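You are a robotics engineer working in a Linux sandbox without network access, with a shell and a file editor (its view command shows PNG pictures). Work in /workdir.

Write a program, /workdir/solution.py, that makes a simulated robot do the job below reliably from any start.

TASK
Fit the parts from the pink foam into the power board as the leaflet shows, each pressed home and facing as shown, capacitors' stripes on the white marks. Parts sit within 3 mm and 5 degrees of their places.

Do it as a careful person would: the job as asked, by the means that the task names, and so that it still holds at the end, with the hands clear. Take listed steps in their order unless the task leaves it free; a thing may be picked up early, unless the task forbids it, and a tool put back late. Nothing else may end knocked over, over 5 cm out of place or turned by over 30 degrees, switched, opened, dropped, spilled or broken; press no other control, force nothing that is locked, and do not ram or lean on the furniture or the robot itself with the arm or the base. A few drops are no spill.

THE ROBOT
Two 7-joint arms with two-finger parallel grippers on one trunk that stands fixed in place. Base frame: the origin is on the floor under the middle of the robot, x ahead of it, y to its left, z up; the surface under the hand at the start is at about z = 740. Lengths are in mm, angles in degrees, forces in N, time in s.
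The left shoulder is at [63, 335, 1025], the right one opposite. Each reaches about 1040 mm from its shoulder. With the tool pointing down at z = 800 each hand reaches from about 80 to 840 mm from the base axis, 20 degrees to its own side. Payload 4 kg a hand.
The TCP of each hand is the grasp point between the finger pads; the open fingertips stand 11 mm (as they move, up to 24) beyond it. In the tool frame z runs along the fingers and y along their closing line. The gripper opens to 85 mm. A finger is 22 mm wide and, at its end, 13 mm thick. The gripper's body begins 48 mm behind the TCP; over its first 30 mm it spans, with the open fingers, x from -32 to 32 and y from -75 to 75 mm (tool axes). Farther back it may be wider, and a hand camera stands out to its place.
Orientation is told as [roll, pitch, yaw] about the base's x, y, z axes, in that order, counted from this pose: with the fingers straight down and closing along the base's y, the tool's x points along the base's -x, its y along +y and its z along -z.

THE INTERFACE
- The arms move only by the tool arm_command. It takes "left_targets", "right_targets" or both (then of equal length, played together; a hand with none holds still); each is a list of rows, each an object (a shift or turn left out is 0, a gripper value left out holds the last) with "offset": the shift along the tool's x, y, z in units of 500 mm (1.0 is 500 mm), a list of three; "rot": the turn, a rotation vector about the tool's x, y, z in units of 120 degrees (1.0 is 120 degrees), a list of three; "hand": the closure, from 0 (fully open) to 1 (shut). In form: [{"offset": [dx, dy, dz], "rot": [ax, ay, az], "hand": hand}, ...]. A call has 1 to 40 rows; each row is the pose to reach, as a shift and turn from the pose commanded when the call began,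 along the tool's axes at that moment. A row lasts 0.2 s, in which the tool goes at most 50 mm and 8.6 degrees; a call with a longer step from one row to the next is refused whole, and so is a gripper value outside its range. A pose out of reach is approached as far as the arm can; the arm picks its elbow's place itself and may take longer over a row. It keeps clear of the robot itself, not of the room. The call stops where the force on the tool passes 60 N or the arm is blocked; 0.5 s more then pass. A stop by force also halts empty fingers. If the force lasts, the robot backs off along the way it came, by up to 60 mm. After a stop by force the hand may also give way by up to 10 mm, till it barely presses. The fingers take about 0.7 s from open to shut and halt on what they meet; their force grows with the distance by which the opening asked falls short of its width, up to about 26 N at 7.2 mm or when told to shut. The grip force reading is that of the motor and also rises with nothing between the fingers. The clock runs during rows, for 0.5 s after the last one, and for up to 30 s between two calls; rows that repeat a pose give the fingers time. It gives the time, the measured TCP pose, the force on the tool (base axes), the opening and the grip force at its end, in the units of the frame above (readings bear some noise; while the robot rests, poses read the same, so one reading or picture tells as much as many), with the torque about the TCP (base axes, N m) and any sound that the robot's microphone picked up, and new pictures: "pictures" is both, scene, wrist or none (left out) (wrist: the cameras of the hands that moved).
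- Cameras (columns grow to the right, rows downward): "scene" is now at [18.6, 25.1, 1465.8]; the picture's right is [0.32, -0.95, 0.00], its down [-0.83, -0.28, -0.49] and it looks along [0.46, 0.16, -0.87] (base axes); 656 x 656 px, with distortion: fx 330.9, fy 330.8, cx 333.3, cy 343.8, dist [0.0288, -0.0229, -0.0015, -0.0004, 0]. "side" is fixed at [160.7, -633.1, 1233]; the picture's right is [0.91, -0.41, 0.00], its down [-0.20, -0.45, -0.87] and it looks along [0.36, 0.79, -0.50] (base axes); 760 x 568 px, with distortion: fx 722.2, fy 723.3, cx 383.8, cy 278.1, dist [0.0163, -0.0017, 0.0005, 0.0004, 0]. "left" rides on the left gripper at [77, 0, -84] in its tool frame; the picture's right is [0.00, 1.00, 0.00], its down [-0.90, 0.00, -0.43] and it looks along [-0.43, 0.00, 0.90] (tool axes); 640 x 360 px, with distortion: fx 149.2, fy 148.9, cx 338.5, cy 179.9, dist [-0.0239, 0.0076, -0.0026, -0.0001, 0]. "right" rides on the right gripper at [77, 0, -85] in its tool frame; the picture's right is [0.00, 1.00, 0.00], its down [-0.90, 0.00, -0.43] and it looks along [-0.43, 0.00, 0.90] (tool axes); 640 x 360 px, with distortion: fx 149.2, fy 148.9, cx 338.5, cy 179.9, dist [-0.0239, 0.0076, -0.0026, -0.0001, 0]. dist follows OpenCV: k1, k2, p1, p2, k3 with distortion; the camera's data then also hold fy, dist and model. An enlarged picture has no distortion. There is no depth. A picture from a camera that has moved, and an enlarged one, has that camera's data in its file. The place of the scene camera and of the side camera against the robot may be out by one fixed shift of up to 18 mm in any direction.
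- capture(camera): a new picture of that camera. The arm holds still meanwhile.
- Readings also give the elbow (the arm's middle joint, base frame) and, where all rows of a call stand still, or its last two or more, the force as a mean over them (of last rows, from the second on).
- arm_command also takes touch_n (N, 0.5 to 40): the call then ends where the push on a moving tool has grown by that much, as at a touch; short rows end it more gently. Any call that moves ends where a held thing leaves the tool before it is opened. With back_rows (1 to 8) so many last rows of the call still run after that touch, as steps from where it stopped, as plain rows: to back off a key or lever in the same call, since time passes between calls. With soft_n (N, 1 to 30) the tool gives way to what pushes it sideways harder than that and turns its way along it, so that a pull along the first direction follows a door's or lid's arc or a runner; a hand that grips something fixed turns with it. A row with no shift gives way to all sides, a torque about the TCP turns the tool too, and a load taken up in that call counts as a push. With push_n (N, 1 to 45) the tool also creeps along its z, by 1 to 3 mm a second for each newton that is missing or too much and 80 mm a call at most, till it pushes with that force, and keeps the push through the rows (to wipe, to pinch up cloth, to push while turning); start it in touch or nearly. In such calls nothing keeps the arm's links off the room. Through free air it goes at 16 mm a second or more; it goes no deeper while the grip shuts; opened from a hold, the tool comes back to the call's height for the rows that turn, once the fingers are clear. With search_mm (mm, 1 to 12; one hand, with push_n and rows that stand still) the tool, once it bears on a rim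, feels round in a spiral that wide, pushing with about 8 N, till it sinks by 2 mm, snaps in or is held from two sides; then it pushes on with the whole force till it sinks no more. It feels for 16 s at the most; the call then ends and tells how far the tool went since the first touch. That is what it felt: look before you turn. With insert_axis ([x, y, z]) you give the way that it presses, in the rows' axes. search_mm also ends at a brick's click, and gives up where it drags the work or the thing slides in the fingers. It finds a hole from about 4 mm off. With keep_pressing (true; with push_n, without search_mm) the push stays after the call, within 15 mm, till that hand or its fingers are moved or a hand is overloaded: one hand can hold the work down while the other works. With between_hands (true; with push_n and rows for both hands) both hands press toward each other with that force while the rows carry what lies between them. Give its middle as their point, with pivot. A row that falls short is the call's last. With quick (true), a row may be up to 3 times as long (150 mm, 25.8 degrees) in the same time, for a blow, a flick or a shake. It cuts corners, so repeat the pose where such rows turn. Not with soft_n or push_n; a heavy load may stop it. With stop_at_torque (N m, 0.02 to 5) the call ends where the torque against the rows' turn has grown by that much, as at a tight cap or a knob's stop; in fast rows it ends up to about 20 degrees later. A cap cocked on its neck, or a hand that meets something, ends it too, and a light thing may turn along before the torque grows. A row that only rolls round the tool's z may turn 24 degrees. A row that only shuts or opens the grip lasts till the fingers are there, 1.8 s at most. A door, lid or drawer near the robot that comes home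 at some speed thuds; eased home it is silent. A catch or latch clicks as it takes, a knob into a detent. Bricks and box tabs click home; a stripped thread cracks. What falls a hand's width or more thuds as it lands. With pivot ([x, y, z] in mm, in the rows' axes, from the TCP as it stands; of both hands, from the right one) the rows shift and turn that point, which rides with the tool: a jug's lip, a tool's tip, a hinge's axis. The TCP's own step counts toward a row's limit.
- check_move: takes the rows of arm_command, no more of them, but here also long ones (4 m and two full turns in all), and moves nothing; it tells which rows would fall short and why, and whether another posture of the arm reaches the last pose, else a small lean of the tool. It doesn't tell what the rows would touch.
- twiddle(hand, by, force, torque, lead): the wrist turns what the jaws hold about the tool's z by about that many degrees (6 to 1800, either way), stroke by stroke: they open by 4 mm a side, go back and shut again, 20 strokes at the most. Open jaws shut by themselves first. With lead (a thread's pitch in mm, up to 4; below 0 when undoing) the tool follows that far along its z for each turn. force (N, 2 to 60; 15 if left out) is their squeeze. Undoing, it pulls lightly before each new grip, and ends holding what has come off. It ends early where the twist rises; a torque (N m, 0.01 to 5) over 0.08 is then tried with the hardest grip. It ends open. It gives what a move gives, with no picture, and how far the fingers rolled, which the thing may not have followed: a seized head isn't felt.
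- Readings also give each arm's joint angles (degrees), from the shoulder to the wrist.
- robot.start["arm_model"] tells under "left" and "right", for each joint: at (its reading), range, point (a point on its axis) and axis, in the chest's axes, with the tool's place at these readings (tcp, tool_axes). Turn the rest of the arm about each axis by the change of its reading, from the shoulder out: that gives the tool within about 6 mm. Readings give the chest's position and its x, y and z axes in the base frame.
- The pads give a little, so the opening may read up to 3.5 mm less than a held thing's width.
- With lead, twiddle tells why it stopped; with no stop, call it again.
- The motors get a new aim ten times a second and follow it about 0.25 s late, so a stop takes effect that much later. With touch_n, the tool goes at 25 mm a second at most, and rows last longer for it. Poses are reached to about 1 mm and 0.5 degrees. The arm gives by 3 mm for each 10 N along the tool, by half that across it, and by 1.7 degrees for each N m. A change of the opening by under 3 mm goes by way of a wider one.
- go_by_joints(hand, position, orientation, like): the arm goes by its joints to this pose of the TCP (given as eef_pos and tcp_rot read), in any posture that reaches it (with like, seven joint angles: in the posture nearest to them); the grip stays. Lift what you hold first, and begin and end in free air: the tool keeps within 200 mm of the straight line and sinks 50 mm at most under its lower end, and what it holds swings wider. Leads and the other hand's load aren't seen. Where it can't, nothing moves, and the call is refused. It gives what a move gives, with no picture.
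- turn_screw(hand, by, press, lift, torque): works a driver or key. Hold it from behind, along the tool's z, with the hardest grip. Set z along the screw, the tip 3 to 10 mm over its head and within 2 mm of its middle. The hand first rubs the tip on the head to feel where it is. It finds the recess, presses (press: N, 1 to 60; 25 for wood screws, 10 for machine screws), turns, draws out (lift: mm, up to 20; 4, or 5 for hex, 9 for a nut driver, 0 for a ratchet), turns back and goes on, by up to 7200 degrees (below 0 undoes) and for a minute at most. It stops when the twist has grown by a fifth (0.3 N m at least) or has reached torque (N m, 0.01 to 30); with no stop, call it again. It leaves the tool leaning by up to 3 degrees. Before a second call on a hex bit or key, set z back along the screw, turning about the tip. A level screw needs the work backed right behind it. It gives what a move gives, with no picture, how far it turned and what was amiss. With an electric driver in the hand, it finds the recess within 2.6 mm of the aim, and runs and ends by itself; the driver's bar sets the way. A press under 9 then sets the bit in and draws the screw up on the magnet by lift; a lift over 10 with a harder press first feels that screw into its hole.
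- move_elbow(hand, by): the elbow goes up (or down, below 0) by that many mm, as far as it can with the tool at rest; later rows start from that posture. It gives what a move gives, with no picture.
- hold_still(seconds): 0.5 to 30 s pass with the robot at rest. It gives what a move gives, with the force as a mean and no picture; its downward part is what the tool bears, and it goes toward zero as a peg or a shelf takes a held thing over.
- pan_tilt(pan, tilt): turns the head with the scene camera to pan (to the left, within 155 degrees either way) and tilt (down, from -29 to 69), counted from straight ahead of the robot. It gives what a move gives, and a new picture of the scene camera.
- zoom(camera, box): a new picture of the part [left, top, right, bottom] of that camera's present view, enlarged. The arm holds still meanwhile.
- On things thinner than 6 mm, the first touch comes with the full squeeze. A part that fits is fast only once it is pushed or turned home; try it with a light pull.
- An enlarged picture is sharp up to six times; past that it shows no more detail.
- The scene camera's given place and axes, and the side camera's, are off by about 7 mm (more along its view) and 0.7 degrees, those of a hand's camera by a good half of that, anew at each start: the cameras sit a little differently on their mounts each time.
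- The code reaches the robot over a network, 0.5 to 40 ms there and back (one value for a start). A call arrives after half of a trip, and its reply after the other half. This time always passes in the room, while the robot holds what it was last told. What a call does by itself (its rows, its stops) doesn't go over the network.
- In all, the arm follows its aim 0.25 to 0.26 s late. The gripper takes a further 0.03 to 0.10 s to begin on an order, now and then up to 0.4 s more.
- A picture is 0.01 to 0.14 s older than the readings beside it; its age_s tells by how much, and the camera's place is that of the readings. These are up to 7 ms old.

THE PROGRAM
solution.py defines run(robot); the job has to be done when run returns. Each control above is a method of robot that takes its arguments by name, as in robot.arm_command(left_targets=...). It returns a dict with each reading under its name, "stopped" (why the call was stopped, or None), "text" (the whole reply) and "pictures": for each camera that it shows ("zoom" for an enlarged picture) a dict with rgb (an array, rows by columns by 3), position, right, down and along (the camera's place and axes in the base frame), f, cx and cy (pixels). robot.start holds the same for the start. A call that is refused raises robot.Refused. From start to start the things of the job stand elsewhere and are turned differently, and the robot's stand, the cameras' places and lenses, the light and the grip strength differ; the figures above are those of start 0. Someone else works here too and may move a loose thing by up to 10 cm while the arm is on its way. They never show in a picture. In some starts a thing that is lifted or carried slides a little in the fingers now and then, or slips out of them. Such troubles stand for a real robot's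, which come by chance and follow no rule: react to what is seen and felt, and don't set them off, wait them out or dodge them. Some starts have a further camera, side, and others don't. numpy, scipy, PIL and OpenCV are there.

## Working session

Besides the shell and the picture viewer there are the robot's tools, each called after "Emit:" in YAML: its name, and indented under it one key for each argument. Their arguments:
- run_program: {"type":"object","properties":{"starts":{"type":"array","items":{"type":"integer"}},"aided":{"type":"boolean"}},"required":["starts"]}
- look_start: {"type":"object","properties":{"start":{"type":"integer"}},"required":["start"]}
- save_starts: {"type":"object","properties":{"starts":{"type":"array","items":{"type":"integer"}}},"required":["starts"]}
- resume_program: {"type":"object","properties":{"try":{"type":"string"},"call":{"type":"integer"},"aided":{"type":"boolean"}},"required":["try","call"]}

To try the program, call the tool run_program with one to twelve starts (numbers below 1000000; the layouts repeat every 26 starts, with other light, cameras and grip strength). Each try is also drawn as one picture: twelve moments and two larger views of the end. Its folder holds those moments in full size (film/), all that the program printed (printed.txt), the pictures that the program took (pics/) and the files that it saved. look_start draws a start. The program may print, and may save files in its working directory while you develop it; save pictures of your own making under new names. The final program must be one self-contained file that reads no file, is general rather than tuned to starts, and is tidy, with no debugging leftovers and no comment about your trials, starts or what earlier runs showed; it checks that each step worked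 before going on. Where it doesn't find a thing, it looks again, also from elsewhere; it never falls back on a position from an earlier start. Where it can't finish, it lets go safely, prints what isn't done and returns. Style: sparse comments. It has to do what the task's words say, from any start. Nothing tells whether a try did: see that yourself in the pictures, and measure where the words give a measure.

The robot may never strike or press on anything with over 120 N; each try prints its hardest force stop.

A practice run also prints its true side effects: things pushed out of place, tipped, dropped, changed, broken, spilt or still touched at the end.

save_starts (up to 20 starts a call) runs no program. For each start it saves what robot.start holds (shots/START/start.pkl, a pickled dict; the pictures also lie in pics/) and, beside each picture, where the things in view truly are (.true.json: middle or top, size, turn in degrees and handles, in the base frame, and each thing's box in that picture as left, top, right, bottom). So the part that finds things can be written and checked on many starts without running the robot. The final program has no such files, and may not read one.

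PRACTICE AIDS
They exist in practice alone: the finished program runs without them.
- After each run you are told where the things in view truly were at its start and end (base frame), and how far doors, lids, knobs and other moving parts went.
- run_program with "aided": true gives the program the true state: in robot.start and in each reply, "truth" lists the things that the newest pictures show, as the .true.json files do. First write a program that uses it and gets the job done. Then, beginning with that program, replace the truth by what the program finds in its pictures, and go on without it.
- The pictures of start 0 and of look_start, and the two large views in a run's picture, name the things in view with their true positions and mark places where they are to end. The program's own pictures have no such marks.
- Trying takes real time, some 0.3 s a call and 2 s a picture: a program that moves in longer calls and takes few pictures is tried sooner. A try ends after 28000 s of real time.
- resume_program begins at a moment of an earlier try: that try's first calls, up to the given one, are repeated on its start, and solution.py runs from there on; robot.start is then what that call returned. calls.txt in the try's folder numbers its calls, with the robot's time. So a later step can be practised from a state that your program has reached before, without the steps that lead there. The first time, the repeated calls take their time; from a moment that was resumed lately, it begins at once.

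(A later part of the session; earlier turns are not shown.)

Emit:
run_program:
  starts: [79,28,29,30,32,33,34,36,41,42,45,46]
  aided: true

```text
start 79: the program ran to its end; ended at 1916 s after 1357 calls; force stops 0; side effects: none; picture: runs/028_start79/film.png
truly, at the start (base frame, mm): bare power board middle [507.0, 209.0, 755.0], turned 87.0 degrees; mains connector middle [531.0, -140.0, 747.0], turned -141.0 degrees; output connector middle [288.0, 83.0, 745.0], turned 129.0 degrees; mains capacitor middle [553.0, -2.0, 745.0], turned 128.0 degrees; mains capacitor middle [278.0, -294.0, 745.0], turned 75.0 degrees; film capacitor middle [358.0, -359.0, 744.0], turned 148.0 degrees; relay middle [464.0, -358.0, 747.0], turned 160.0 degrees; rectifier middle [443.0, -145.0, 760.0], turned -90.0 degrees; electrolytic capacitor middle [264.0, -256.0, 747.0], turned 136.0 degrees; electrolytic capacitor middle [281.0, -77.0, 746.0], turned 62.0 degrees; electrolytic capacitor middle [557.0, -122.0, 748.0], turned 92.0 degrees; electrolytic capacitor middle [290.0, -202.0, 748.0], turned -89.0 degrees; electrolytic capacitor middle [347.0, 90.0, 748.0], turned 46.0 degrees; line choke middle [600.0, -218.0, 749.0], turned -38.0 degrees; line choke middle [272.0, -174.0, 749.0], turned 154.0 degrees; standby transformer middle [487.0, 23.0, 751.0], turned 56.0 degrees
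truly, at the end (base frame, mm): bare power board middle [507.0, 209.0, 755.0], turned 87.0 degrees; mains connector middle [564.0, 103.0, 773.0], turned 87.0 degrees; output connector middle [492.0, 314.0, 773.0], turned 87.0 degrees; mains capacitor middle [482.0, 111.0, 776.0], turned 87.0 degrees; mains capacitor middle [566.0, 142.0, 776.0], turned -93.0 degrees; film capacitor middle [525.0, 157.0, 775.0], turned 87.0 degrees; relay middle [568.0, 188.0, 777.0], turned 87.0 degrees; rectifier middle [443.0, 162.0, 777.0], turned 87.0 degrees; electrolytic capacitor middle [574.0, 308.0, 778.0], turned 87.0 degrees; electrolytic capacitor middle [572.0, 274.0, 778.0], turned 87.0 degrees; electrolytic capacitor middle [490.0, 276.0, 780.0], turned 87.0 degrees; electrolytic capacitor middle [532.0, 310.0, 780.0], turned 87.0 degrees; electrolytic capacitor middle [530.0, 274.0, 780.0], turned 87.0 degrees; line choke middle [522.0, 110.0, 779.0], turned -93.0 degrees; line choke middle [440.0, 114.0, 779.0], turned 87.0 degrees; standby transformer middle [570.0, 234.0, 777.0], turned 87.0 degrees
all parts are fitted

start 28: the program ran to its end; ended at 2216 s after 1525 calls; force stops 0; side effects: none; picture: runs/028_start28/film.png
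truly, at the start (base frame, mm): bare power board middle [459.0, 258.0, 755.0], turned 74.0 degrees; mains connector middle [318.0, -354.0, 745.0], turned 167.0 degrees; output connector middle [568.0, 47.0, 745.0], turned -165.0 degrees; mains capacitor middle [327.0, 52.0, 745.0], turned 38.0 degrees; mains capacitor middle [343.0, -288.0, 745.0], turned -170.0 degrees; film capacitor middle [601.0, -12.0, 744.0], turned -12.0 degrees; relay middle [300.0, -157.0, 747.0], turned -134.0 degrees; rectifier middle [443.0, -95.0, 760.0], turned -90.0 degrees; electrolytic capacitor middle [562.0, 12.0, 747.0], turned 114.0 degrees; electrolytic capacitor middle [474.0, -310.0, 747.0], turned -170.0 degrees; electrolytic capacitor middle [491.0, -60.0, 764.0], turned -65.0 degrees; electrolytic capacitor middle [587.0, -288.0, 748.0], turned -123.0 degrees; electrolytic capacitor middle [266.0, -212.0, 748.0], turned 125.0 degrees; line choke middle [549.0, -184.0, 749.0], turned 91.0 degrees; line choke middle [302.0, -22.0, 749.0], turned -72.0 degrees; standby transformer middle [297.0, -244.0, 751.0], turned -59.0 degrees
truly, at the end (base frame, mm): bare power board middle [459.0, 258.0, 755.0], turned 74.0 degrees; mains connector middle [490.0, 142.0, 773.0], turned -106.0 degrees; output connector middle [469.0, 364.0, 773.0], turned -106.0 degrees; mains capacitor middle [501.0, 179.0, 776.0], turned -106.0 degrees; mains capacitor middle [413.0, 169.0, 776.0], turned 74.0 degrees; film capacitor middle [465.0, 205.0, 775.0], turned 74.0 degrees; relay middle [514.0, 223.0, 777.0], turned -106.0 degrees; rectifier middle [386.0, 227.0, 777.0], turned -106.0 degrees; electrolytic capacitor middle [537.0, 306.0, 778.0], turned 74.0 degrees; electrolytic capacitor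 middle [547.0, 339.0, 778.0], turned 74.0 degrees; electrolytic capacitor middle [458.0, 327.0, 780.0], turned 74.0 degrees; electrolytic capacitor middle [497.0, 316.0, 780.0], turned 74.0 degrees; electrolytic capacitor middle [506.0, 351.0, 780.0], turned 74.0 degrees; line choke middle [372.0, 181.0, 779.0], turned -106.0 degrees; line choke middle [451.0, 158.0, 779.0], turned 74.0 degrees; standby transformer middle [526.0, 268.0, 777.0], turned 74.0 degrees

start 29: the program ran to its end; ended at 1780 s after 1244 calls; force stops 0; side effects: none; picture: runs/028_start29/film.png
truly, at the start (base frame, mm): bare power board middle [423.0, 320.0, 755.0], turned -173.0 degrees; mains connector middle [299.0, -2.0, 745.0], turned -57.0 degrees; output connector middle [327.0, 84.0, 745.0], turned 47.0 degrees; mains capacitor middle [284.0, -136.0, 745.0], turned 123.0 degrees; mains capacitor middle [477.0, -205.0, 760.0], turned -28.0 degrees; film capacitor middle [586.0, -79.0, 744.0], turned 99.0 degrees; relay middle [337.0, 140.0, 747.0], turned -6.0 degrees; rectifier middle [443.0, -45.0, 760.0], turned -90.0 degrees; electrolytic capacitor middle [547.0, 20.0, 746.0], turned 39.0 degrees; electrolytic capacitor middle [289.0, 127.0, 746.0], turned 31.0 degrees; electrolytic capacitor middle [291.0, 52.0, 748.0], turned -74.0 degrees; electrolytic capacitor middle [289.0, -99.0, 748.0], turned -154.0 degrees; electrolytic capacitor middle [321.0, -309.0, 748.0], turned -139.0 degrees; line choke middle [621.0, 66.0, 749.0], turned -87.0 degrees; line choke middle [567.0, -51.0, 749.0], turned -118.0 degrees; standby transformer middle [411.0, 99.0, 751.0], turned -92.0 degrees
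truly, at the end (base frame, mm): bare power board middle [423.0, 320.0, 755.0], turned -173.0 degrees; mains connector middle [519.0, 394.0, 774.0], turned 7.0 degrees; output connector middle [322.0, 287.0, 773.0], turned -173.0 degrees; mains capacitor middle [523.0, 312.0, 776.0], turned -173.0 degrees; mains capacitor middle [480.0, 389.0, 776.0], turned -173.0 degrees; film capacitor middle [471.0, 346.0, 776.0], turned -173.0 degrees; relay middle [434.0, 384.0, 777.0], turned 7.0 degrees; rectifier middle [481.0, 264.0, 777.0], turned 7.0 degrees; electrolytic capacitor middle [315.0, 369.0, 778.0], turned -173.0 degrees; electrolytic capacitor middle [349.0, 373.0, 778.0], turned -173.0 degrees; electrolytic capacitor middle [319.0, 327.0, 780.0], turned -173.0 degrees; electrolytic capacitor middle [360.0, 292.0, 780.0], turned -173.0 degrees; electrolytic capacitor middle [356.0, 332.0, 780.0], turned -173.0 degrees; line choke middle [519.0, 351.0, 779.0], turned 7.0 degrees; line choke middle [528.0, 270.0, 779.0], turned -173.0 degrees; standby transformer middle [388.0, 378.0, 777.0], turned -173.0 degrees
all parts are fitted

start 30: the program ran to its end; ended at 1502 s after 1125 calls; force stops 0; side effects: none; picture: runs/028_start30/film.png
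truly, at the start (base frame, mm): bare power board middle [459.0, 293.0, 755.0], turned 95.0 degrees; mains connector middle [504.0, 40.0, 745.0], turned -8.0 degrees; output connector middle [486.0, 65.0, 745.0], turned -59.0 degrees; mains capacitor middle [642.0, -143.0, 745.0], turned -15.0 degrees; mains capacitor middle [364.0, 104.0, 745.0], turned -108.0 degrees; film capacitor middle [347.0, -115.0, 744.0], turned 176.0 degrees; relay middle [317.0, -3.0, 747.0], turned 144.0 degrees; rectifier middle [493.0, -95.0, 760.0], turned -90.0 degrees; electrolytic capacitor middle [402.0, 113.0, 747.0], turned 9.0 degrees; electrolytic capacitor middle [649.0, -78.0, 747.0], turned -45.0 degrees; electrolytic capacitor middle [344.0, 58.0, 748.0], turned -84.0 degrees; electrolytic capacitor middle [387.0, 14.0, 763.0], turned -29.0 degrees; electrolytic capacitor middle [344.0, -277.0, 748.0], turned -175.0 degrees; line choke middle [572.0, 37.0, 749.0], turned -180.0 degrees; line choke middle [345.0, -235.0, 749.0], turned 98.0 degrees; standby transformer middle [500.0, -285.0, 751.0], turned -95.0 degrees
truly, at the end (base frame, mm): bare power board middle [459.0, 293.0, 755.0], turned 95.0 degrees; mains connector middle [530.0, 196.0, 773.0], turned 95.0 degrees; output connector middle [430.0, 395.0, 774.0], turned 95.0 degrees; mains capacitor middle [448.0, 194.0, 776.0], turned -85.0 degrees; mains capacitor middle [526.0, 235.0, 776.0], turned 95.0 degrees; film capacitor middle [483.0, 245.0, 775.0], turned -85.0 degrees; relay middle [522.0, 281.0, 777.0], turned 95.0 degrees; rectifier middle [402.0, 238.0, 777.0], turned -85.0 degrees; electrolytic capacitor middle [512.0, 400.0, 778.0], turned 95.0 degrees; electrolytic capacitor middle [515.0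, 366.0, 778.0], turned 95.0 degrees; electrolytic capacitor middle [473.0, 361.0, 780.0], turned 95.0 degrees; electrolytic capacitor middle [433.0, 357.0, 780.0], turned 95.0 degrees; electrolytic capacitor middle [470.0, 397.0, 780.0], turned 95.0 degrees; line choke middle [488.0, 197.0, 780.0], turned -85.0 degrees; line choke middle [406.0, 190.0, 779.0], turned 95.0 degrees; standby transformer middle [518.0, 327.0, 777.0], turned 95.0 degrees
all parts are fitted

start 32: the program ran to its end; ended at 1794 s after 1299 calls; force stops 0; side effects: none; picture: runs/028_start32/film.png
truly, at the start (base frame, mm): bare power board middle [373.0, 259.0, 755.0], turned -88.0 degrees; mains connector middle [242.0, -33.0, 745.0], turned -127.0 degrees; output connector middle [517.0, -238.0, 745.0], turned 9.0 degrees; mains capacitor middle [474.0, 86.0, 745.0], turned 8.0 degrees; mains capacitor middle [234.0, -215.0, 745.0], turned 115.0 degrees; film capacitor middle [538.0, -166.0, 744.0], turned 178.0 degrees; relay middle [394.0, -281.0, 747.0], turned 88.0 degrees; rectifier middle [393.0, -45.0, 760.0], turned -90.0 degrees; electrolytic capacitor middle [536.0, 108.0, 746.0], turned -172.0 degrees; electrolytic capacitor middle [510.0, -195.0, 747.0], turned -94.0 degrees; electrolytic capacitor middle [239.0, -141.0, 748.0], turned 88.0 degrees; electrolytic capacitor middle [243.0, 30.0, 748.0], turned -94.0 degrees; electrolytic capacitor middle [318.0, -244.0, 748.0], turned -88.0 degrees; line choke middle [357.0, -233.0, 749.0], turned 105.0 degrees; line choke middle [255.0, 64.0, 749.0], turned -171.0 degrees; standby transformer middle [514.0, -110.0, 751.0], turned 89.0 degrees
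truly, at the end (base frame, mm): bare power board middle [373.0, 259.0, 755.0], turned -88.0 degrees; mains connector middle [308.0, 360.0, 773.0], turned -88.0 degrees; output connector middle [397.0, 155.0, 773.0], turned -88.0 degrees; mains capacitor middle [309.0, 321.0, 776.0], turned 92.0 degrees; mains capacitor middle [390.0, 357.0, 776.0], turned 92.0 degrees; film capacitor middle [352.0, 308.0, 776.0], turned 92.0 degrees; relay middle [311.0, 274.0, 777.0], turned -88.0 degrees; rectifier middle [434.0, 311.0, 777.0], turned 92.0 degrees; electrolytic capacitor middle [315.0, 154.0, 778.0], turned -88.0 degrees; electrolytic capacitor middle [314.0, 188.0, 778.0], turned -88.0 degrees; electrolytic capacitor middle [396.0, 193.0, 780.0], turned -88.0 degrees; electrolytic capacitor middle [356.0, 192.0, 780.0], turned -88.0 degrees; electrolytic capacitor middle [357.0, 157.0, 780.0], turned -88.0 degrees; line choke middle [350.0, 356.0, 779.0], turned -88.0 degrees; line choke middle [432.0, 359.0, 779.0], turned -88.0 degrees; standby transformer middle [313.0, 229.0, 777.0], turned -88.0 degrees
all parts are fitted

start 33: the program ran to its end; ended at 1660 s after 1210 calls; force stops 0; side effects: none; picture: runs/028_start33/film.png
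truly, at the start (base frame, mm): bare power board middle [409.0, 297.0, 755.0], turned -174.0 degrees; mains connector middle [238.0, -148.0, 745.0], turned -136.0 degrees; output connector middle [237.0, 57.0, 745.0], turned -73.0 degrees; mains capacitor middle [353.0, -45.0, 759.0], turned -90.0 degrees; mains capacitor middle [312.0, -264.0, 745.0], turned 163.0 degrees; film capacitor middle [482.0, 86.0, 744.0], turned 3.0 degrees; relay middle [353.0, -225.0, 747.0], turned -19.0 degrees; rectifier middle [393.0, -45.0, 760.0], turned -90.0 degrees; electrolytic capacitor middle [545.0, 145.0, 747.0], turned -30.0 degrees; electrolytic capacitor middle [247.0, 108.0, 746.0], turned 84.0 degrees; electrolytic capacitor middle [283.0, 137.0, 748.0], turned 134.0 degrees; electrolytic capacitor middle [287.0, -237.0, 748.0], turned 160.0 degrees; electrolytic capacitor middle [220.0, -84.0, 748.0], turned 109.0 degrees; line choke middle [524.0, 80.0, 749.0], turned -1.0 degrees; line choke middle [550.0, -52.0, 749.0], turned 10.0 degrees; standby transformer middle [425.0, -218.0, 751.0], turned 13.0 degrees
truly, at the end (base frame, mm): bare power board middle [409.0, 297.0, 755.0], turned -174.0 degrees; mains connector middle [506.0, 370.0, 774.0], turned 6.0 degrees; output connector middle [308.0, 267.0, 773.0], turned -174.0 degrees; mains capacitor middle [509.0, 288.0, 776.0], turned -174.0 degrees; mains capacitor middle [466.0, 366.0, 776.0], turned -174.0 degrees; film capacitor middle [457.0, 323.0, 775.0], turned -174.0 degrees; relay middle [421.0, 361.0, 777.0], turned -174.0 degrees; rectifier middle [466.0, 241.0, 777.0], turned -174.0 degrees; electrolytic capacitor middle [335.0, 352.0, 778.0], turned -174.0 degrees; electrolytic capacitor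 middle [301.0, 348.0, 778.0], turned -174.0 degrees; electrolytic capacitor middle [346.0, 271.0, 780.0], turned -174.0 degrees; electrolytic capacitor middle [342.0, 310.0, 780.0], turned -174.0 degrees; electrolytic capacitor middle [306.0, 307.0, 780.0], turned -174.0 degrees; line choke middle [505.0, 328.0, 779.0], turned 6.0 degrees; line choke middle [514.0, 246.0, 779.0], turned 6.0 degrees; standby transformer middle [375.0, 356.0, 777.0], turned -174.0 degrees
all parts are fitted

start 34: the program ran to its end; ended at 1617 s after 1216 calls; force stops 0; side effects: none; picture: runs/028_start34/film.png
truly, at the start (base frame, mm): bare power board middle [399.0, 240.0, 755.0], turned -16.0 degrees; mains connector middle [423.0, -298.0, 745.0], turned 159.0 degrees; output connector middle [222.0, -128.0, 745.0], turned 5.0 degrees; mains capacitor middle [302.0, 46.0, 745.0], turned -95.0 degrees; mains capacitor middle [487.0, -173.0, 745.0], turned 57.0 degrees; film capacitor middle [293.0, -298.0, 744.0], turned 128.0 degrees; relay middle [538.0, -112.0, 747.0], turned 1.0 degrees; rectifier middle [393.0, -95.0, 760.0], turned -90.0 degrees; electrolytic capacitor middle [511.0, -41.0, 746.0], turned 91.0 degrees; electrolytic capacitor middle [348.0, -261.0, 754.0], turned -40.0 degrees; electrolytic capacitor middle [505.0, -25.0, 748.0], turned 114.0 degrees; electrolytic capacitor middle [234.0, -13.0, 748.0], turned 8.0 degrees; electrolytic capacitor middle [499.0, -108.0, 748.0], turned 15.0 degrees; line choke middle [534.0, -62.0, 749.0], turned -43.0 degrees; line choke middle [348.0, -347.0, 749.0], turned -94.0 degrees; standby transformer middle [480.0, 31.0, 751.0], turned 172.0 degrees
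truly, at the end (base frame, mm): bare power board middle [399.0, 240.0, 755.0], turned -16.0 degrees; mains connector middle [284.0, 209.0, 773.0], turned -16.0 degrees; output connector middle [505.0, 232.0, 773.0], turned 164.0 degrees; mains capacitor middle [321.0, 198.0, 776.0], turned 164.0 degrees; mains capacitor middle [311.0, 286.0, 776.0], turned 164.0 degrees; film capacitor middle [346.0, 235.0, 776.0], turned 164.0 degrees; relay middle [366.0, 186.0, 777.0], turned -16.0 degrees; rectifier middle [368.0, 314.0, 777.0], turned -16.0 degrees; electrolytic capacitor middle [481.0, 153.0, 778.0], turned -16.0 degrees; electrolytic capacitor middle [448.0, 162.0, 778.0], turned -16.0 degrees; electrolytic capacitor middle [458.0, 203.0, 780.0], turned -16.0 degrees; electrolytic capacitor middle [493.0, 194.0, 780.0], turned -16.0 degrees; electrolytic capacitor middle [469.0, 242.0, 780.0], turned -16.0 degrees; line choke middle [322.0, 327.0, 779.0], turned -16.0 degrees; line choke middle [300.0, 248.0, 779.0], turned 164.0 degrees; standby transformer middle [410.0, 173.0, 777.0], turned -16.0 degrees
all parts are fitted

start 36: the program ran to its end; ended at 2007 s after 1382 calls; force stops 0; side effects: none; picture: runs/028_start36/film.png
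truly, at the start (base frame, mm): bare power board middle [348.0, 244.0, 755.0], turned 0.0 degrees; mains connector middle [361.0, -285.0, 745.0], turned 163.0 degrees; output connector middle [512.0, -344.0, 745.0], turned -169.0 degrees; mains capacitor middle [525.0, 25.0, 745.0], turned 55.0 degrees; mains capacitor middle [269.0, -36.0, 759.0], turned 152.0 degrees; film capacitor middle [242.0, -115.0, 744.0], turned 20.0 degrees; relay middle [353.0, -82.0, 760.0], turned 78.0 degrees; rectifier middle [393.0, -95.0, 760.0], turned -90.0 degrees; electrolytic capacitor middle [249.0, -166.0, 746.0], turned 142.0 degrees; electrolytic capacitor middle [516.0, 92.0, 747.0], turned 39.0 degrees; electrolytic capacitor middle [353.0, -129.0, 764.0], turned 115.0 degrees; electrolytic capacitor middle [346.0, 58.0, 748.0], turned 107.0 degrees; electrolytic capacitor middle [301.0, -291.0, 748.0], turned -30.0 degrees; line choke middle [501.0, -151.0, 749.0], turned 96.0 degrees; line choke middle [535.0, -183.0, 749.0], turned -73.0 degrees; standby transformer middle [226.0, 87.0, 751.0], turned 29.0 degrees
truly, at the end (base frame, mm): bare power board middle [348.0, 244.0, 755.0], turned 0.0 degrees; mains connector middle [246.0, 181.0, 773.0], turned -180.0 degrees; output connector middle [452.0, 265.0, 774.0], turned -180.0 degrees; mains capacitor middle [250.0, 263.0, 776.0], turned 0.0 degrees; mains capacitor middle [284.0, 181.0, 776.0], turned 0.0 degrees; film capacitor middle [298.0, 223.0, 775.0], turned 0.0 degrees; relay middle [330.0, 182.0, 777.0], turned -180.0 degrees; rectifier middle [298.0, 305.0, 777.0], turned -180.0 degrees; electrolytic capacitor middle [416.0, 182.0, 778.0], turned 0.0 degrees; electrolytic capacitor middle [451.0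, 183.0, 778.0], turned 0.0 degrees; electrolytic capacitor middle [413.0, 264.0, 780.0], turned 0.0 degrees; electrolytic capacitor middle [450.0, 225.0, 780.0], turned 0.0 degrees; electrolytic capacitor middle [414.0, 224.0, 780.0], turned 0.0 degrees; line choke middle [250.0, 305.0, 779.0], turned -180.0 degrees; line choke middle [250.0, 223.0, 779.0], turned -180.0 degrees; standby transformer middle [376.0, 182.0, 777.0], turned 0.0 degrees
all parts are fitted

start 41: the program ran to its end; ended at 1761 s after 1256 calls; force stops 0; side effects: none; picture: runs/028_start41/film.png
truly, at the start (base frame, mm): bare power board middle [532.0, 276.0, 755.0], turned -178.0 degrees; mains connector middle [679.0, -36.0, 745.0], turned 57.0 degrees; output connector middle [690.0, -86.0, 745.0], turned -33.0 degrees; mains capacitor middle [358.0, 192.0, 745.0], turned -7.0 degrees; mains capacitor middle [643.0, 133.0, 745.0], turned -93.0 degrees; film capacitor middle [394.0, 141.0, 744.0], turned -91.0 degrees; relay middle [353.0, -120.0, 747.0], turned -85.0 degrees; rectifier middle [493.0, 5.0, 760.0], turned -90.0 degrees; electrolytic capacitor middle [333.0, 105.0, 747.0], turned 133.0 degrees; electrolytic capacitor middle [552.0, -204.0, 747.0], turned -83.0 degrees; electrolytic capacitor middle [345.0, 81.0, 748.0], turned -18.0 degrees; electrolytic capacitor middle [654.0, 19.0, 748.0], turned -73.0 degrees; electrolytic capacitor middle [605.0, -80.0, 748.0], turned 7.0 degrees; line choke middle [678.0, 72.0, 749.0], turned -104.0 degrees; line choke middle [475.0, -172.0, 753.0], turned 3.0 degrees; standby transformer middle [449.0, 118.0, 759.0], turned 108.0 degrees
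truly, at the end (base frame, mm): bare power board middle [532.0, 276.0, 755.0], turned -178.0 degrees; mains connector middle [633.0, 342.0, 773.0], turned 2.0 degrees; output connector middle [428.0, 253.0, 773.0], turned 2.0 degrees; mains capacitor middle [594.0, 340.0, 776.0], turned -178.0 degrees; mains capacitor middle [631.0, 260.0, 776.0], turned -178.0 degrees; film capacitor middle [582.0, 298.0, 776.0], turned -178.0 degrees; relay middle [548.0, 339.0, 777.0], turned 2.0 degrees; rectifier middle [584.0, 216.0, 777.0], turned -178.0 degrees; electrolytic capacitor middle [462.0, 336.0, 778.0], turned -178.0 degrees; electrolytic capacitor middle [428.0, 335.0, 778.0], turned -178.0 degrees; electrolytic capacitor middle [429.0, 293.0, 780.0], turned -178.0 degrees; electrolytic capacitor middle [465.0, 294.0, 780.0], turned -178.0 degrees; electrolytic capacitor middle [466.0, 254.0, 780.0], turned -178.0 degrees; line choke middle [630.0, 299.0, 780.0], turned 2.0 degrees; line choke middle [632.0, 218.0, 780.0], turned -178.0 degrees; standby transformer middle [502.0, 337.0, 777.0], turned -178.0 degrees
all parts are fitted

start 42: the program ran to its end; ended at 1922 s after 1421 calls; force stops 0; side effects: none; picture: runs/028_start42/film.png
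truly, at the start (base frame, mm): bare power board middle [562.0, 257.0, 755.0], turned -113.0 degrees; mains connector middle [438.0, -336.0, 745.0], turned 161.0 degrees; output connector middle [586.0, -337.0, 745.0], turned 99.0 degrees; mains capacitor middle [552.0, 29.0, 745.0], turned 103.0 degrees; mains capacitor middle [438.0, 7.0, 745.0], turned 130.0 degrees; film capacitor middle [742.0, -19.0, 744.0], turned 99.0 degrees; relay middle [462.0, -259.0, 747.0], turned 3.0 degrees; rectifier middle [593.0, -95.0, 760.0], turned -90.0 degrees; electrolytic capacitor middle [454.0, -33.0, 746.0], turned -91.0 degrees; electrolytic capacitor middle [453.0, -152.0, 747.0], turned -97.0 degrees; electrolytic capacitor middle [424.0, -195.0, 748.0], turned 97.0 degrees; electrolytic capacitor middle [721.0, -4.0, 748.0], turned -62.0 degrees; electrolytic capacitor middle [689.0, -211.0, 748.0], turned 95.0 degrees; line choke middle [415.0, -84.0, 749.0], turned 58.0 degrees; line choke middle [526.0, 58.0, 749.0], turned -65.0 degrees; standby transformer middle [578.0, -307.0, 751.0], turned -85.0 degrees
truly, at the end (base frame, mm): bare power board middle [562.0, 257.0, 755.0], turned -113.0 degrees; mains connector middle [545.0, 376.0, 773.0], turned 67.0 degrees; output connector middle [540.0, 153.0, 773.0], turned 67.0 degrees; mains capacitor middle [618.0, 340.0, 776.0], turned -113.0 degrees; mains capacitor middle [530.0, 340.0, 776.0], turned -113.0 degrees; film capacitor middle [563.0, 311.0, 776.0], turned -113.0 degrees; relay middle [512.0, 297.0, 777.0], turned 67.0 degrees; rectifier middle [639.0, 279.0, 777.0], turned 67.0 degrees; electrolytic capacitor middle [479.0, 219.0, 778.0], turned -113.0 degrees; electrolytic capacitor middle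 [466.0, 187.0, 778.0], turned -113.0 degrees; electrolytic capacitor middle [518.0, 204.0, 780.0], turned -113.0 degrees; electrolytic capacitor middle [504.0, 171.0, 780.0], turned -113.0 degrees; electrolytic capacitor middle [555.0, 188.0, 780.0], turned -113.0 degrees; line choke middle [657.0, 324.0, 779.0], turned 67.0 degrees; line choke middle [581.0, 355.0, 779.0], turned 67.0 degrees; standby transformer middle [494.0, 255.0, 777.0], turned -113.0 degrees
all parts are fitted

start 45: the program ran to its end; ended at 1790 s after 1357 calls; force stops 0; side effects: none; picture: runs/028_start45/film.png
truly, at the start (base frame, mm): bare power board middle [565.0, 333.0, 755.0], turned 102.0 degrees; mains connector middle [595.0, -298.0, 745.0], turned -150.0 degrees; output connector middle [620.0, -269.0, 745.0], turned 141.0 degrees; mains capacitor middle [387.0, -77.0, 745.0], turned 98.0 degrees; mains capacitor middle [656.0, 10.0, 745.0], turned -37.0 degrees; film capacitor middle [397.0, 284.0, 744.0], turned 84.0 degrees; relay middle [442.0, 164.0, 747.0], turned 41.0 degrees; rectifier middle [543.0, -45.0, 760.0], turned -90.0 degrees; electrolytic capacitor middle [589.0, 105.0, 747.0], turned -117.0 degrees; electrolytic capacitor middle [741.0, -25.0, 747.0], turned -142.0 degrees; electrolytic capacitor middle [403.0, 65.0, 748.0], turned -88.0 degrees; electrolytic capacitor middle [661.0, -19.0, 748.0], turned 120.0 degrees; electrolytic capacitor middle [401.0, -25.0, 748.0], turned 5.0 degrees; line choke middle [383.0, -215.0, 749.0], turned 86.0 degrees; line choke middle [402.0, -178.0, 749.0], turned -115.0 degrees; standby transformer middle [697.0, 155.0, 751.0], turned 50.0 degrees
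truly, at the end (base frame, mm): bare power board middle [565.0, 333.0, 755.0], turned 102.0 degrees; mains connector middle [647.0, 244.0, 773.0], turned -78.0 degrees; output connector middle [524.0, 431.0, 773.0], turned 102.0 degrees; mains capacitor middle [639.0, 283.0, 776.0], turned -78.0 degrees; mains capacitor middle [565.0, 233.0, 776.0], turned -78.0 degrees; film capacitor middle [595.0, 288.0, 776.0], turned -78.0 degrees; relay middle [629.0, 328.0, 777.0], turned 102.0 degrees; rectifier middle [514.0, 272.0, 777.0], turned 102.0 degrees; electrolytic capacitor middle [612.0, 412.0, 778.0], turned 102.0 degrees; electrolytic capacitor middle [605.0, 445.0, 778.0], turned 102.0 degrees; electrolytic capacitor middle [532.0, 394.0, 780.0], turned 102.0 degrees; electrolytic capacitor middle [564.0, 437.0, 780.0], turned 102.0 degrees; electrolytic capacitor middle [571.0, 402.0, 780.0], turned 102.0 degrees; line choke middle [524.0, 224.0, 779.0], turned -78.0 degrees; line choke middle [604.0, 241.0, 780.0], turned -78.0 degrees; standby transformer middle [620.0, 373.0, 777.0], turned 102.0 degrees
all parts are fitted

start 46: the program ran to its end; ended at 1877 s after 1399 calls; force stops 0; side effects: none; picture: runs/028_start46/film.png
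truly, at the start (base frame, mm): bare power board middle [414.0, 175.0, 755.0], turned -88.0 degrees; mains connector middle [515.0, -327.0, 745.0], turned 42.0 degrees; output connector middle [307.0, -266.0, 745.0], turned -170.0 degrees; mains capacitor middle [594.0, -181.0, 745.0], turned -144.0 degrees; mains capacitor middle [402.0, -24.0, 749.0], turned 166.0 degrees; film capacitor middle [573.0, -131.0, 744.0], turned -163.0 degrees; relay middle [598.0, 1.0, 747.0], turned -118.0 degrees; rectifier middle [444.0, -145.0, 760.0], turned -89.0 degrees; electrolytic capacitor middle [278.0, -55.0, 746.0], turned 146.0 degrees; electrolytic capacitor middle [615.0, 171.0, 746.0], turned -114.0 degrees; electrolytic capacitor middle [590.0, -46.0, 748.0], turned -1.0 degrees; electrolytic capacitor middle [329.0, -8.0, 748.0], turned -95.0 degrees; electrolytic capacitor middle [355.0, -6.0, 748.0], turned 179.0 degrees; line choke middle [288.0, -330.0, 749.0], turned -27.0 degrees; line choke middle [554.0, -312.0, 749.0], turned 124.0 degrees; standby transformer middle [526.0, -73.0, 760.0], turned 152.0 degrees
truly, at the end (base frame, mm): bare power board middle [414.0, 175.0, 755.0], turned -88.0 degrees; mains connector middle [349.0, 277.0, 773.0], turned -88.0 degrees; output connector middle [437.0, 71.0, 774.0], turned 92.0 degrees; mains capacitor middle [350.0, 238.0, 776.0], turned 92.0 degrees; mains capacitor middle [431.0, 274.0, 776.0], turned -88.0 degrees; film capacitor middle [393.0, 225.0, 775.0], turned 92.0 degrees; relay middle [352.0, 192.0, 777.0], turned 92.0 degrees; rectifier middle [475.0, 227.0, 777.0], turned 92.0 degrees; electrolytic capacitor middle [354.0, 106.0, 778.0], turned -88.0 degrees; electrolytic capacitor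 middle [355.0, 71.0, 778.0], turned -88.0 degrees; electrolytic capacitor middle [436.0, 110.0, 780.0], turned -88.0 degrees; electrolytic capacitor middle [396.0, 109.0, 780.0], turned -88.0 degrees; electrolytic capacitor middle [397.0, 73.0, 780.0], turned -88.0 degrees; line choke middle [391.0, 273.0, 779.0], turned -88.0 degrees; line choke middle [473.0, 275.0, 779.0], turned 92.0 degrees; standby transformer middle [353.0, 145.0, 777.0], turned -88.0 degrees
all parts are fitted
```

```bash
cd /workdir; python3 dev/story.py 028 | cut -c1-900
```

```text
== 28  [stock19] AC:mR3.1 AC:gR1.6 in DC:gR1.5 in C4:gR3.6 in CX:gR1.1
    #282 !insert a part slipped out of the fingers
       CX:gR1.6 in CX:gL1.6 in BD:fL0.0 hold in RY:gR1.0 in C3:gR1.7
    #514 !pick the blue capacitor has moved
       C3:gR1.2 in
    #574 !inspect Lost the blue capacitor is not where it was seen
       [stock11] C3:gR1.0 in C2:gR0.7 in C2:gR2.8 in C2:fL0.6 hold~ in LF:gR0.5 in LF:gR0.5 in T2:mL3.0 T2:gR1.0 in T1:mR3.0 hold T1:fL0.3 hold in
    #1178 !press the main transformer does not sit as it should
       T1:fL0.0 in
    #1218 !press the main transformer does not sit as it should
       T1:fL0.1~ hold~ in
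    #1279 !press the main transformer does not sit as it should
       [stock4] T1:fL0.3 in
    #1361 !press the main transformer does not sit as it should
       T1:fL0.1~ hold~ MISS
    #1425 !insert a part slipped out of the fingers
       T1:mL3.9 T1:gR0.4 in | VERDICT 15 good of 15 fitted 16 | end clock 2215.5 real 3645 cpu 161
== 29  [stock19] AC:gR1.7 in DC:mL3.9 DC:gR1.9 in C4:mL4.9 C4:gR1.6 in CX:fL4.3~ in CX:gR1.1 in BD:fL0.0 hold in RY:gR1.0 in C3:gR1.1 in C3:gR1.5 in C2:gR0.5 in C2:gR1.0 in C2:gR0.7 in LF:gR0.5 in LF:gR1.5 in T2:gR1.1 in T1:fL1.5 in HS:gR0.1 MISS in HS:gR0.7 in C1:gR0.1 in | VERDICT 15 good of 15 fitted 19 | end clock 1780.4 real 3078 cpu 125
== 30  [stock19] AC:gR2.2 in DC:gR1.5 in C4:mL9.8 C4:gR1.5 in CX:gR1.2 in CX:gR1.1 in BD:fL0.0 hold in RY:gR1.0 in C3:gR1.0 in C3:gR1.2 in C2:gR0.5 in C2:gR0.7 in C2:fL1.3 hold~ in LF:gR0.5 in LF:gR0.5 MISS in T2:gR1.1 in T1:fL1.5 in HS:gR2.9 in HS:gR0.2 in C1:gR0.0 in | VERDICT 15 good of 15 fitted 19 | end clock 1502.3 real 2488 cpu 94
== 32  [stock19] AC:gR2.2 in DC:gR1.6 in C4:gR1.5
    #208 !insert a part slipped out of the fingers
       C4:gR1.5 in CX:gR1.7 in CX:mL3.3 CX:gR1.1 in BD:fL0.0 hold in RY:gR1.5 in C3:gR0.9 in C3:gR1.2 in C2:gR1.9 in C2:gL1.1 MISS in C2:mL7.8 C2:gR0.6 in LF:gR2.5 MISS in LF:gR1.7 in T2:gR1.2 in T1:fL0.0 in HS:gR0.1
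    #1081 !insert a part slipped out of the fingers
       HS:mL8.1 HS:gR0.2 in HS:gR0.1 in C1:gR1.9 in | VERDICT 15 good of 15 fitted 19 | end clock 1794.0 real 3064 cpu 118
== 33  [stock19] AC:mL3.2 AC:gR1.8 in DC:gR2.0 in C4:mL5.4 C4:gR1.6 in CX:mL4.8 CX:gR1.1 in CX:fL0.0 hold in BD:fL0.0 hold in RY:mL3.0 RY:gR1.0 MISS in C3:gR1.0 in C3:mL3.4 C3:gR2.0 in C2:gL1.8 in C2:gR1.3 in C2:gR0.4 in LF:gR0.5 in LF:gR0.5 in T2:gR1.9 in T1:fL0.0 in HS:gR0.1 in HS:gR0.1 in C1:gR2.2 in | VERDICT 15 good of 15 fitted 19 | end clock 1659.9 real 2662 cpu 103
== 34  [stock19] AC:gR2.0 in DC:gR1.5 in C4:mL3.3 C4:gR1.5 in CX:gR3.1 in CX:mL3.7 CX:gR1.6 in BD:fL0.0 hold in RY:gR1.6 in C3:fL0.9 in C3:NONE C2:mL9.0 C2:mR9.2 C3:gR1.2 in C2:gR0.6 in C2:gR0.6 in C2:gR2.6 in LF:gR0.9 in LF:gR0.8 in T2:gR1.1 in T1:fR0.5 hold in HS:gR0.2 in HS:gR0.1 in C1:gL1.5 in | VERDICT 15 good of 15 fitted 19 | end clock 1617.2 real 2768 cpu 105
== 36  [stock19] AC:gL2.8 in DC:gR1.7 in C4:gR2.5 in CX:fL0.3 hold~ in CX:mL3.0 CX:gL1.7 in BD:fR0.7 hold in RY:fL0.0 hold~ in C3:mL4.1 C3:gR1.1 in C3:gR1.2 in C2:gL1.1 in C2:gR0.6 in C2:fL0.6 hold~ in LF:gL3.0 in LF:gL1.0 in T2:gR1.0 in T1:fL0.1 in
    #1112 !press the main transformer does not sit as it should
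       T1:fL0.1 in
    #1156 !press the main transformer does not sit as it should
       T1:fL0.1 in HS:fL0.0 hold~ in HS:gR0.2 in C1:gR0.7 in | VERDICT 15 good of 15 fitted 19 | end clock 2006.8 real 3520 cpu 106
== 41  [stock19] AC:gR1.6 in DC:gR1.6 in C4:mL12.0 C4:gR1.5 in CX:gR1.1 in CX:mL3.2 CX:gR1.3 in BD:fL0.1 hold in RY:gR1.0 in C3:mL6.6 C3:gR1.4 in C3:gR1.0 in C2:gR0.5 in C2:gR1.3 in C2:gR1.3 in LF:gR1.2 in LF:fL2.4 in T2:fL0.0 hold~ in T1:fL0.0 in HS:mL10.0
    #1034 !pick a finger met something beside the heat sink
       HS:gR0.3 in HS:NONE drag HS:mL10.9 HS:gR0.1 in C1:fL4.3 hold in | VERDICT 15 good of 15 fitted 19 | end clock 1761.2 real 2800 cpu 127
== 42  [stock19] AC:gR1.5 in DC:mR9.6 DC:gR1.6 in C4:mR5.0 C4:gR1.4 in CX:gR1.8 in CX:mL10.3 CX:gR1.1 in BD:fL0.0 hold in RY:gR2.0 in C3:mL3.4 C3:gR1.1 in C3:gR1.4 in C2:gR0.5 in C2:gR3.1 in C2:NONE C1:mR5.4 C1:mR5.4 C2:mR3.1 C2:gR0.5 MISS in LF:gR0.5 in LF:gR0.5 in T2:gR1.0 in T1:mR3.0 T1:fL0.0 hold in HS:mL3.1 HS:gR0.2 in HS:gR0.2
    #1282 !hand_over the taking hand did not close on the heat sink as planned
       HS:gR0.2 in C1:gR0.1 in | VERDICT 15 good of 15 fitted 19 | end clock 1922.1 real 3007 cpu 125
== 45  [stock19] AC:mR3.2 AC:gR1.6
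    #126 !hand_over the taking hand did not close on the mains connector as planned
       AC:gR1.8 in DC:gR1.6 in C4:gR1.5 in CX:gR1.1 in CX:mL3.2 CX:gR1.1 in BD:fL0.0 hold in RY:gR1.0 in C3:gR1.1 in C3:mL4.4 C3:gR1.4
    #639 !pick the fingers did not close on the blue capacitor as planned
    #648 !inspect Lost the blue capacitor is not where it was seen
       [stock11] C3:gR1.5 in C2:mL6.0 C2:gR0.6 in C2:gR0.7 in C2:gR2.5 in LF:gR4.8 in LF:gR0.5 in T2:mL3.1 T2:gR1.1 in T1:fL0.0 in HS:gR0.6 in HS:mL3.1 HS:gR0.1 in C1:gR0.1 in | VERDICT 15 good of 15 fitted 19 | end clock 1790.3 real 2759 cpu 131
== 46  [stock19] AC:mR7.8 AC:gR1.7 in DC:mL8.8 DC:gR1.6 in C4:gR1.5 in CX:mR3.2 CX:gR1.1 in CX:mL3.3 CX:gR1.1
    #418 !pick the fingers did not close on the mains capacitor as planned
    #428 !inspect Lost the mains capacitor is not where it was seen
       [stock15] CX:mR4.1 CX:gR1.4 in BD:fL0.0 hold in RY:gR1.0 in C3:gR1.1 in C3:mR5.6 C3:gR1.1 in C2:gR1.2 in C2:gR0.7 in C2:gR0.6 in LF:gL1.4 in LF:mR6.0 LF:gR0.5 in T2:fL0.1 hold~ in T1:fL0.7 in HS:gR0.1 in HS:gR0.1 in C1:fR0.8 hold~ in | VERDICT 15 good of 15 fitted 19 | end clock 1876.7 real 3044 cpu 125
== 79  [stock19] AC:mL9.3 AC:gR1.5 in DC:gR1.7 in C4:gR1.5 in CX:mL3.0 CX:gR1.1 in CX:gR1.1 in BD:fL0.0 hold in RY:gR1.0 in C3:gR1.1 in C3:mL3.5 C3:gR1.1 in C2:gR0.5
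    #639 !insert a part slipped out of the fingers
       C2:mL3.2 C2:gR0.5 in C2:mL3.3 C2:gR0.6
    #777 !hand_over the left arm was held up: None
       C2:gR0.8 in C2:gR0.6 in LF:gR0.5 in LF:gR0.5 in T2:gR1.0 in
    #1042 !inspect Lost the main transformer is not where it was seen
       [stock4] T1:fR1.6 MISS in HS:gR0.6
    #1174 !insert a part slipped out of the fingers
       HS:gR0.3 in HS:gR0.1 in C1:gR0.1 in | VERDICT 15 good of 15 fitted 19 | end clock 1916.4 real 2914 cpu 149
```

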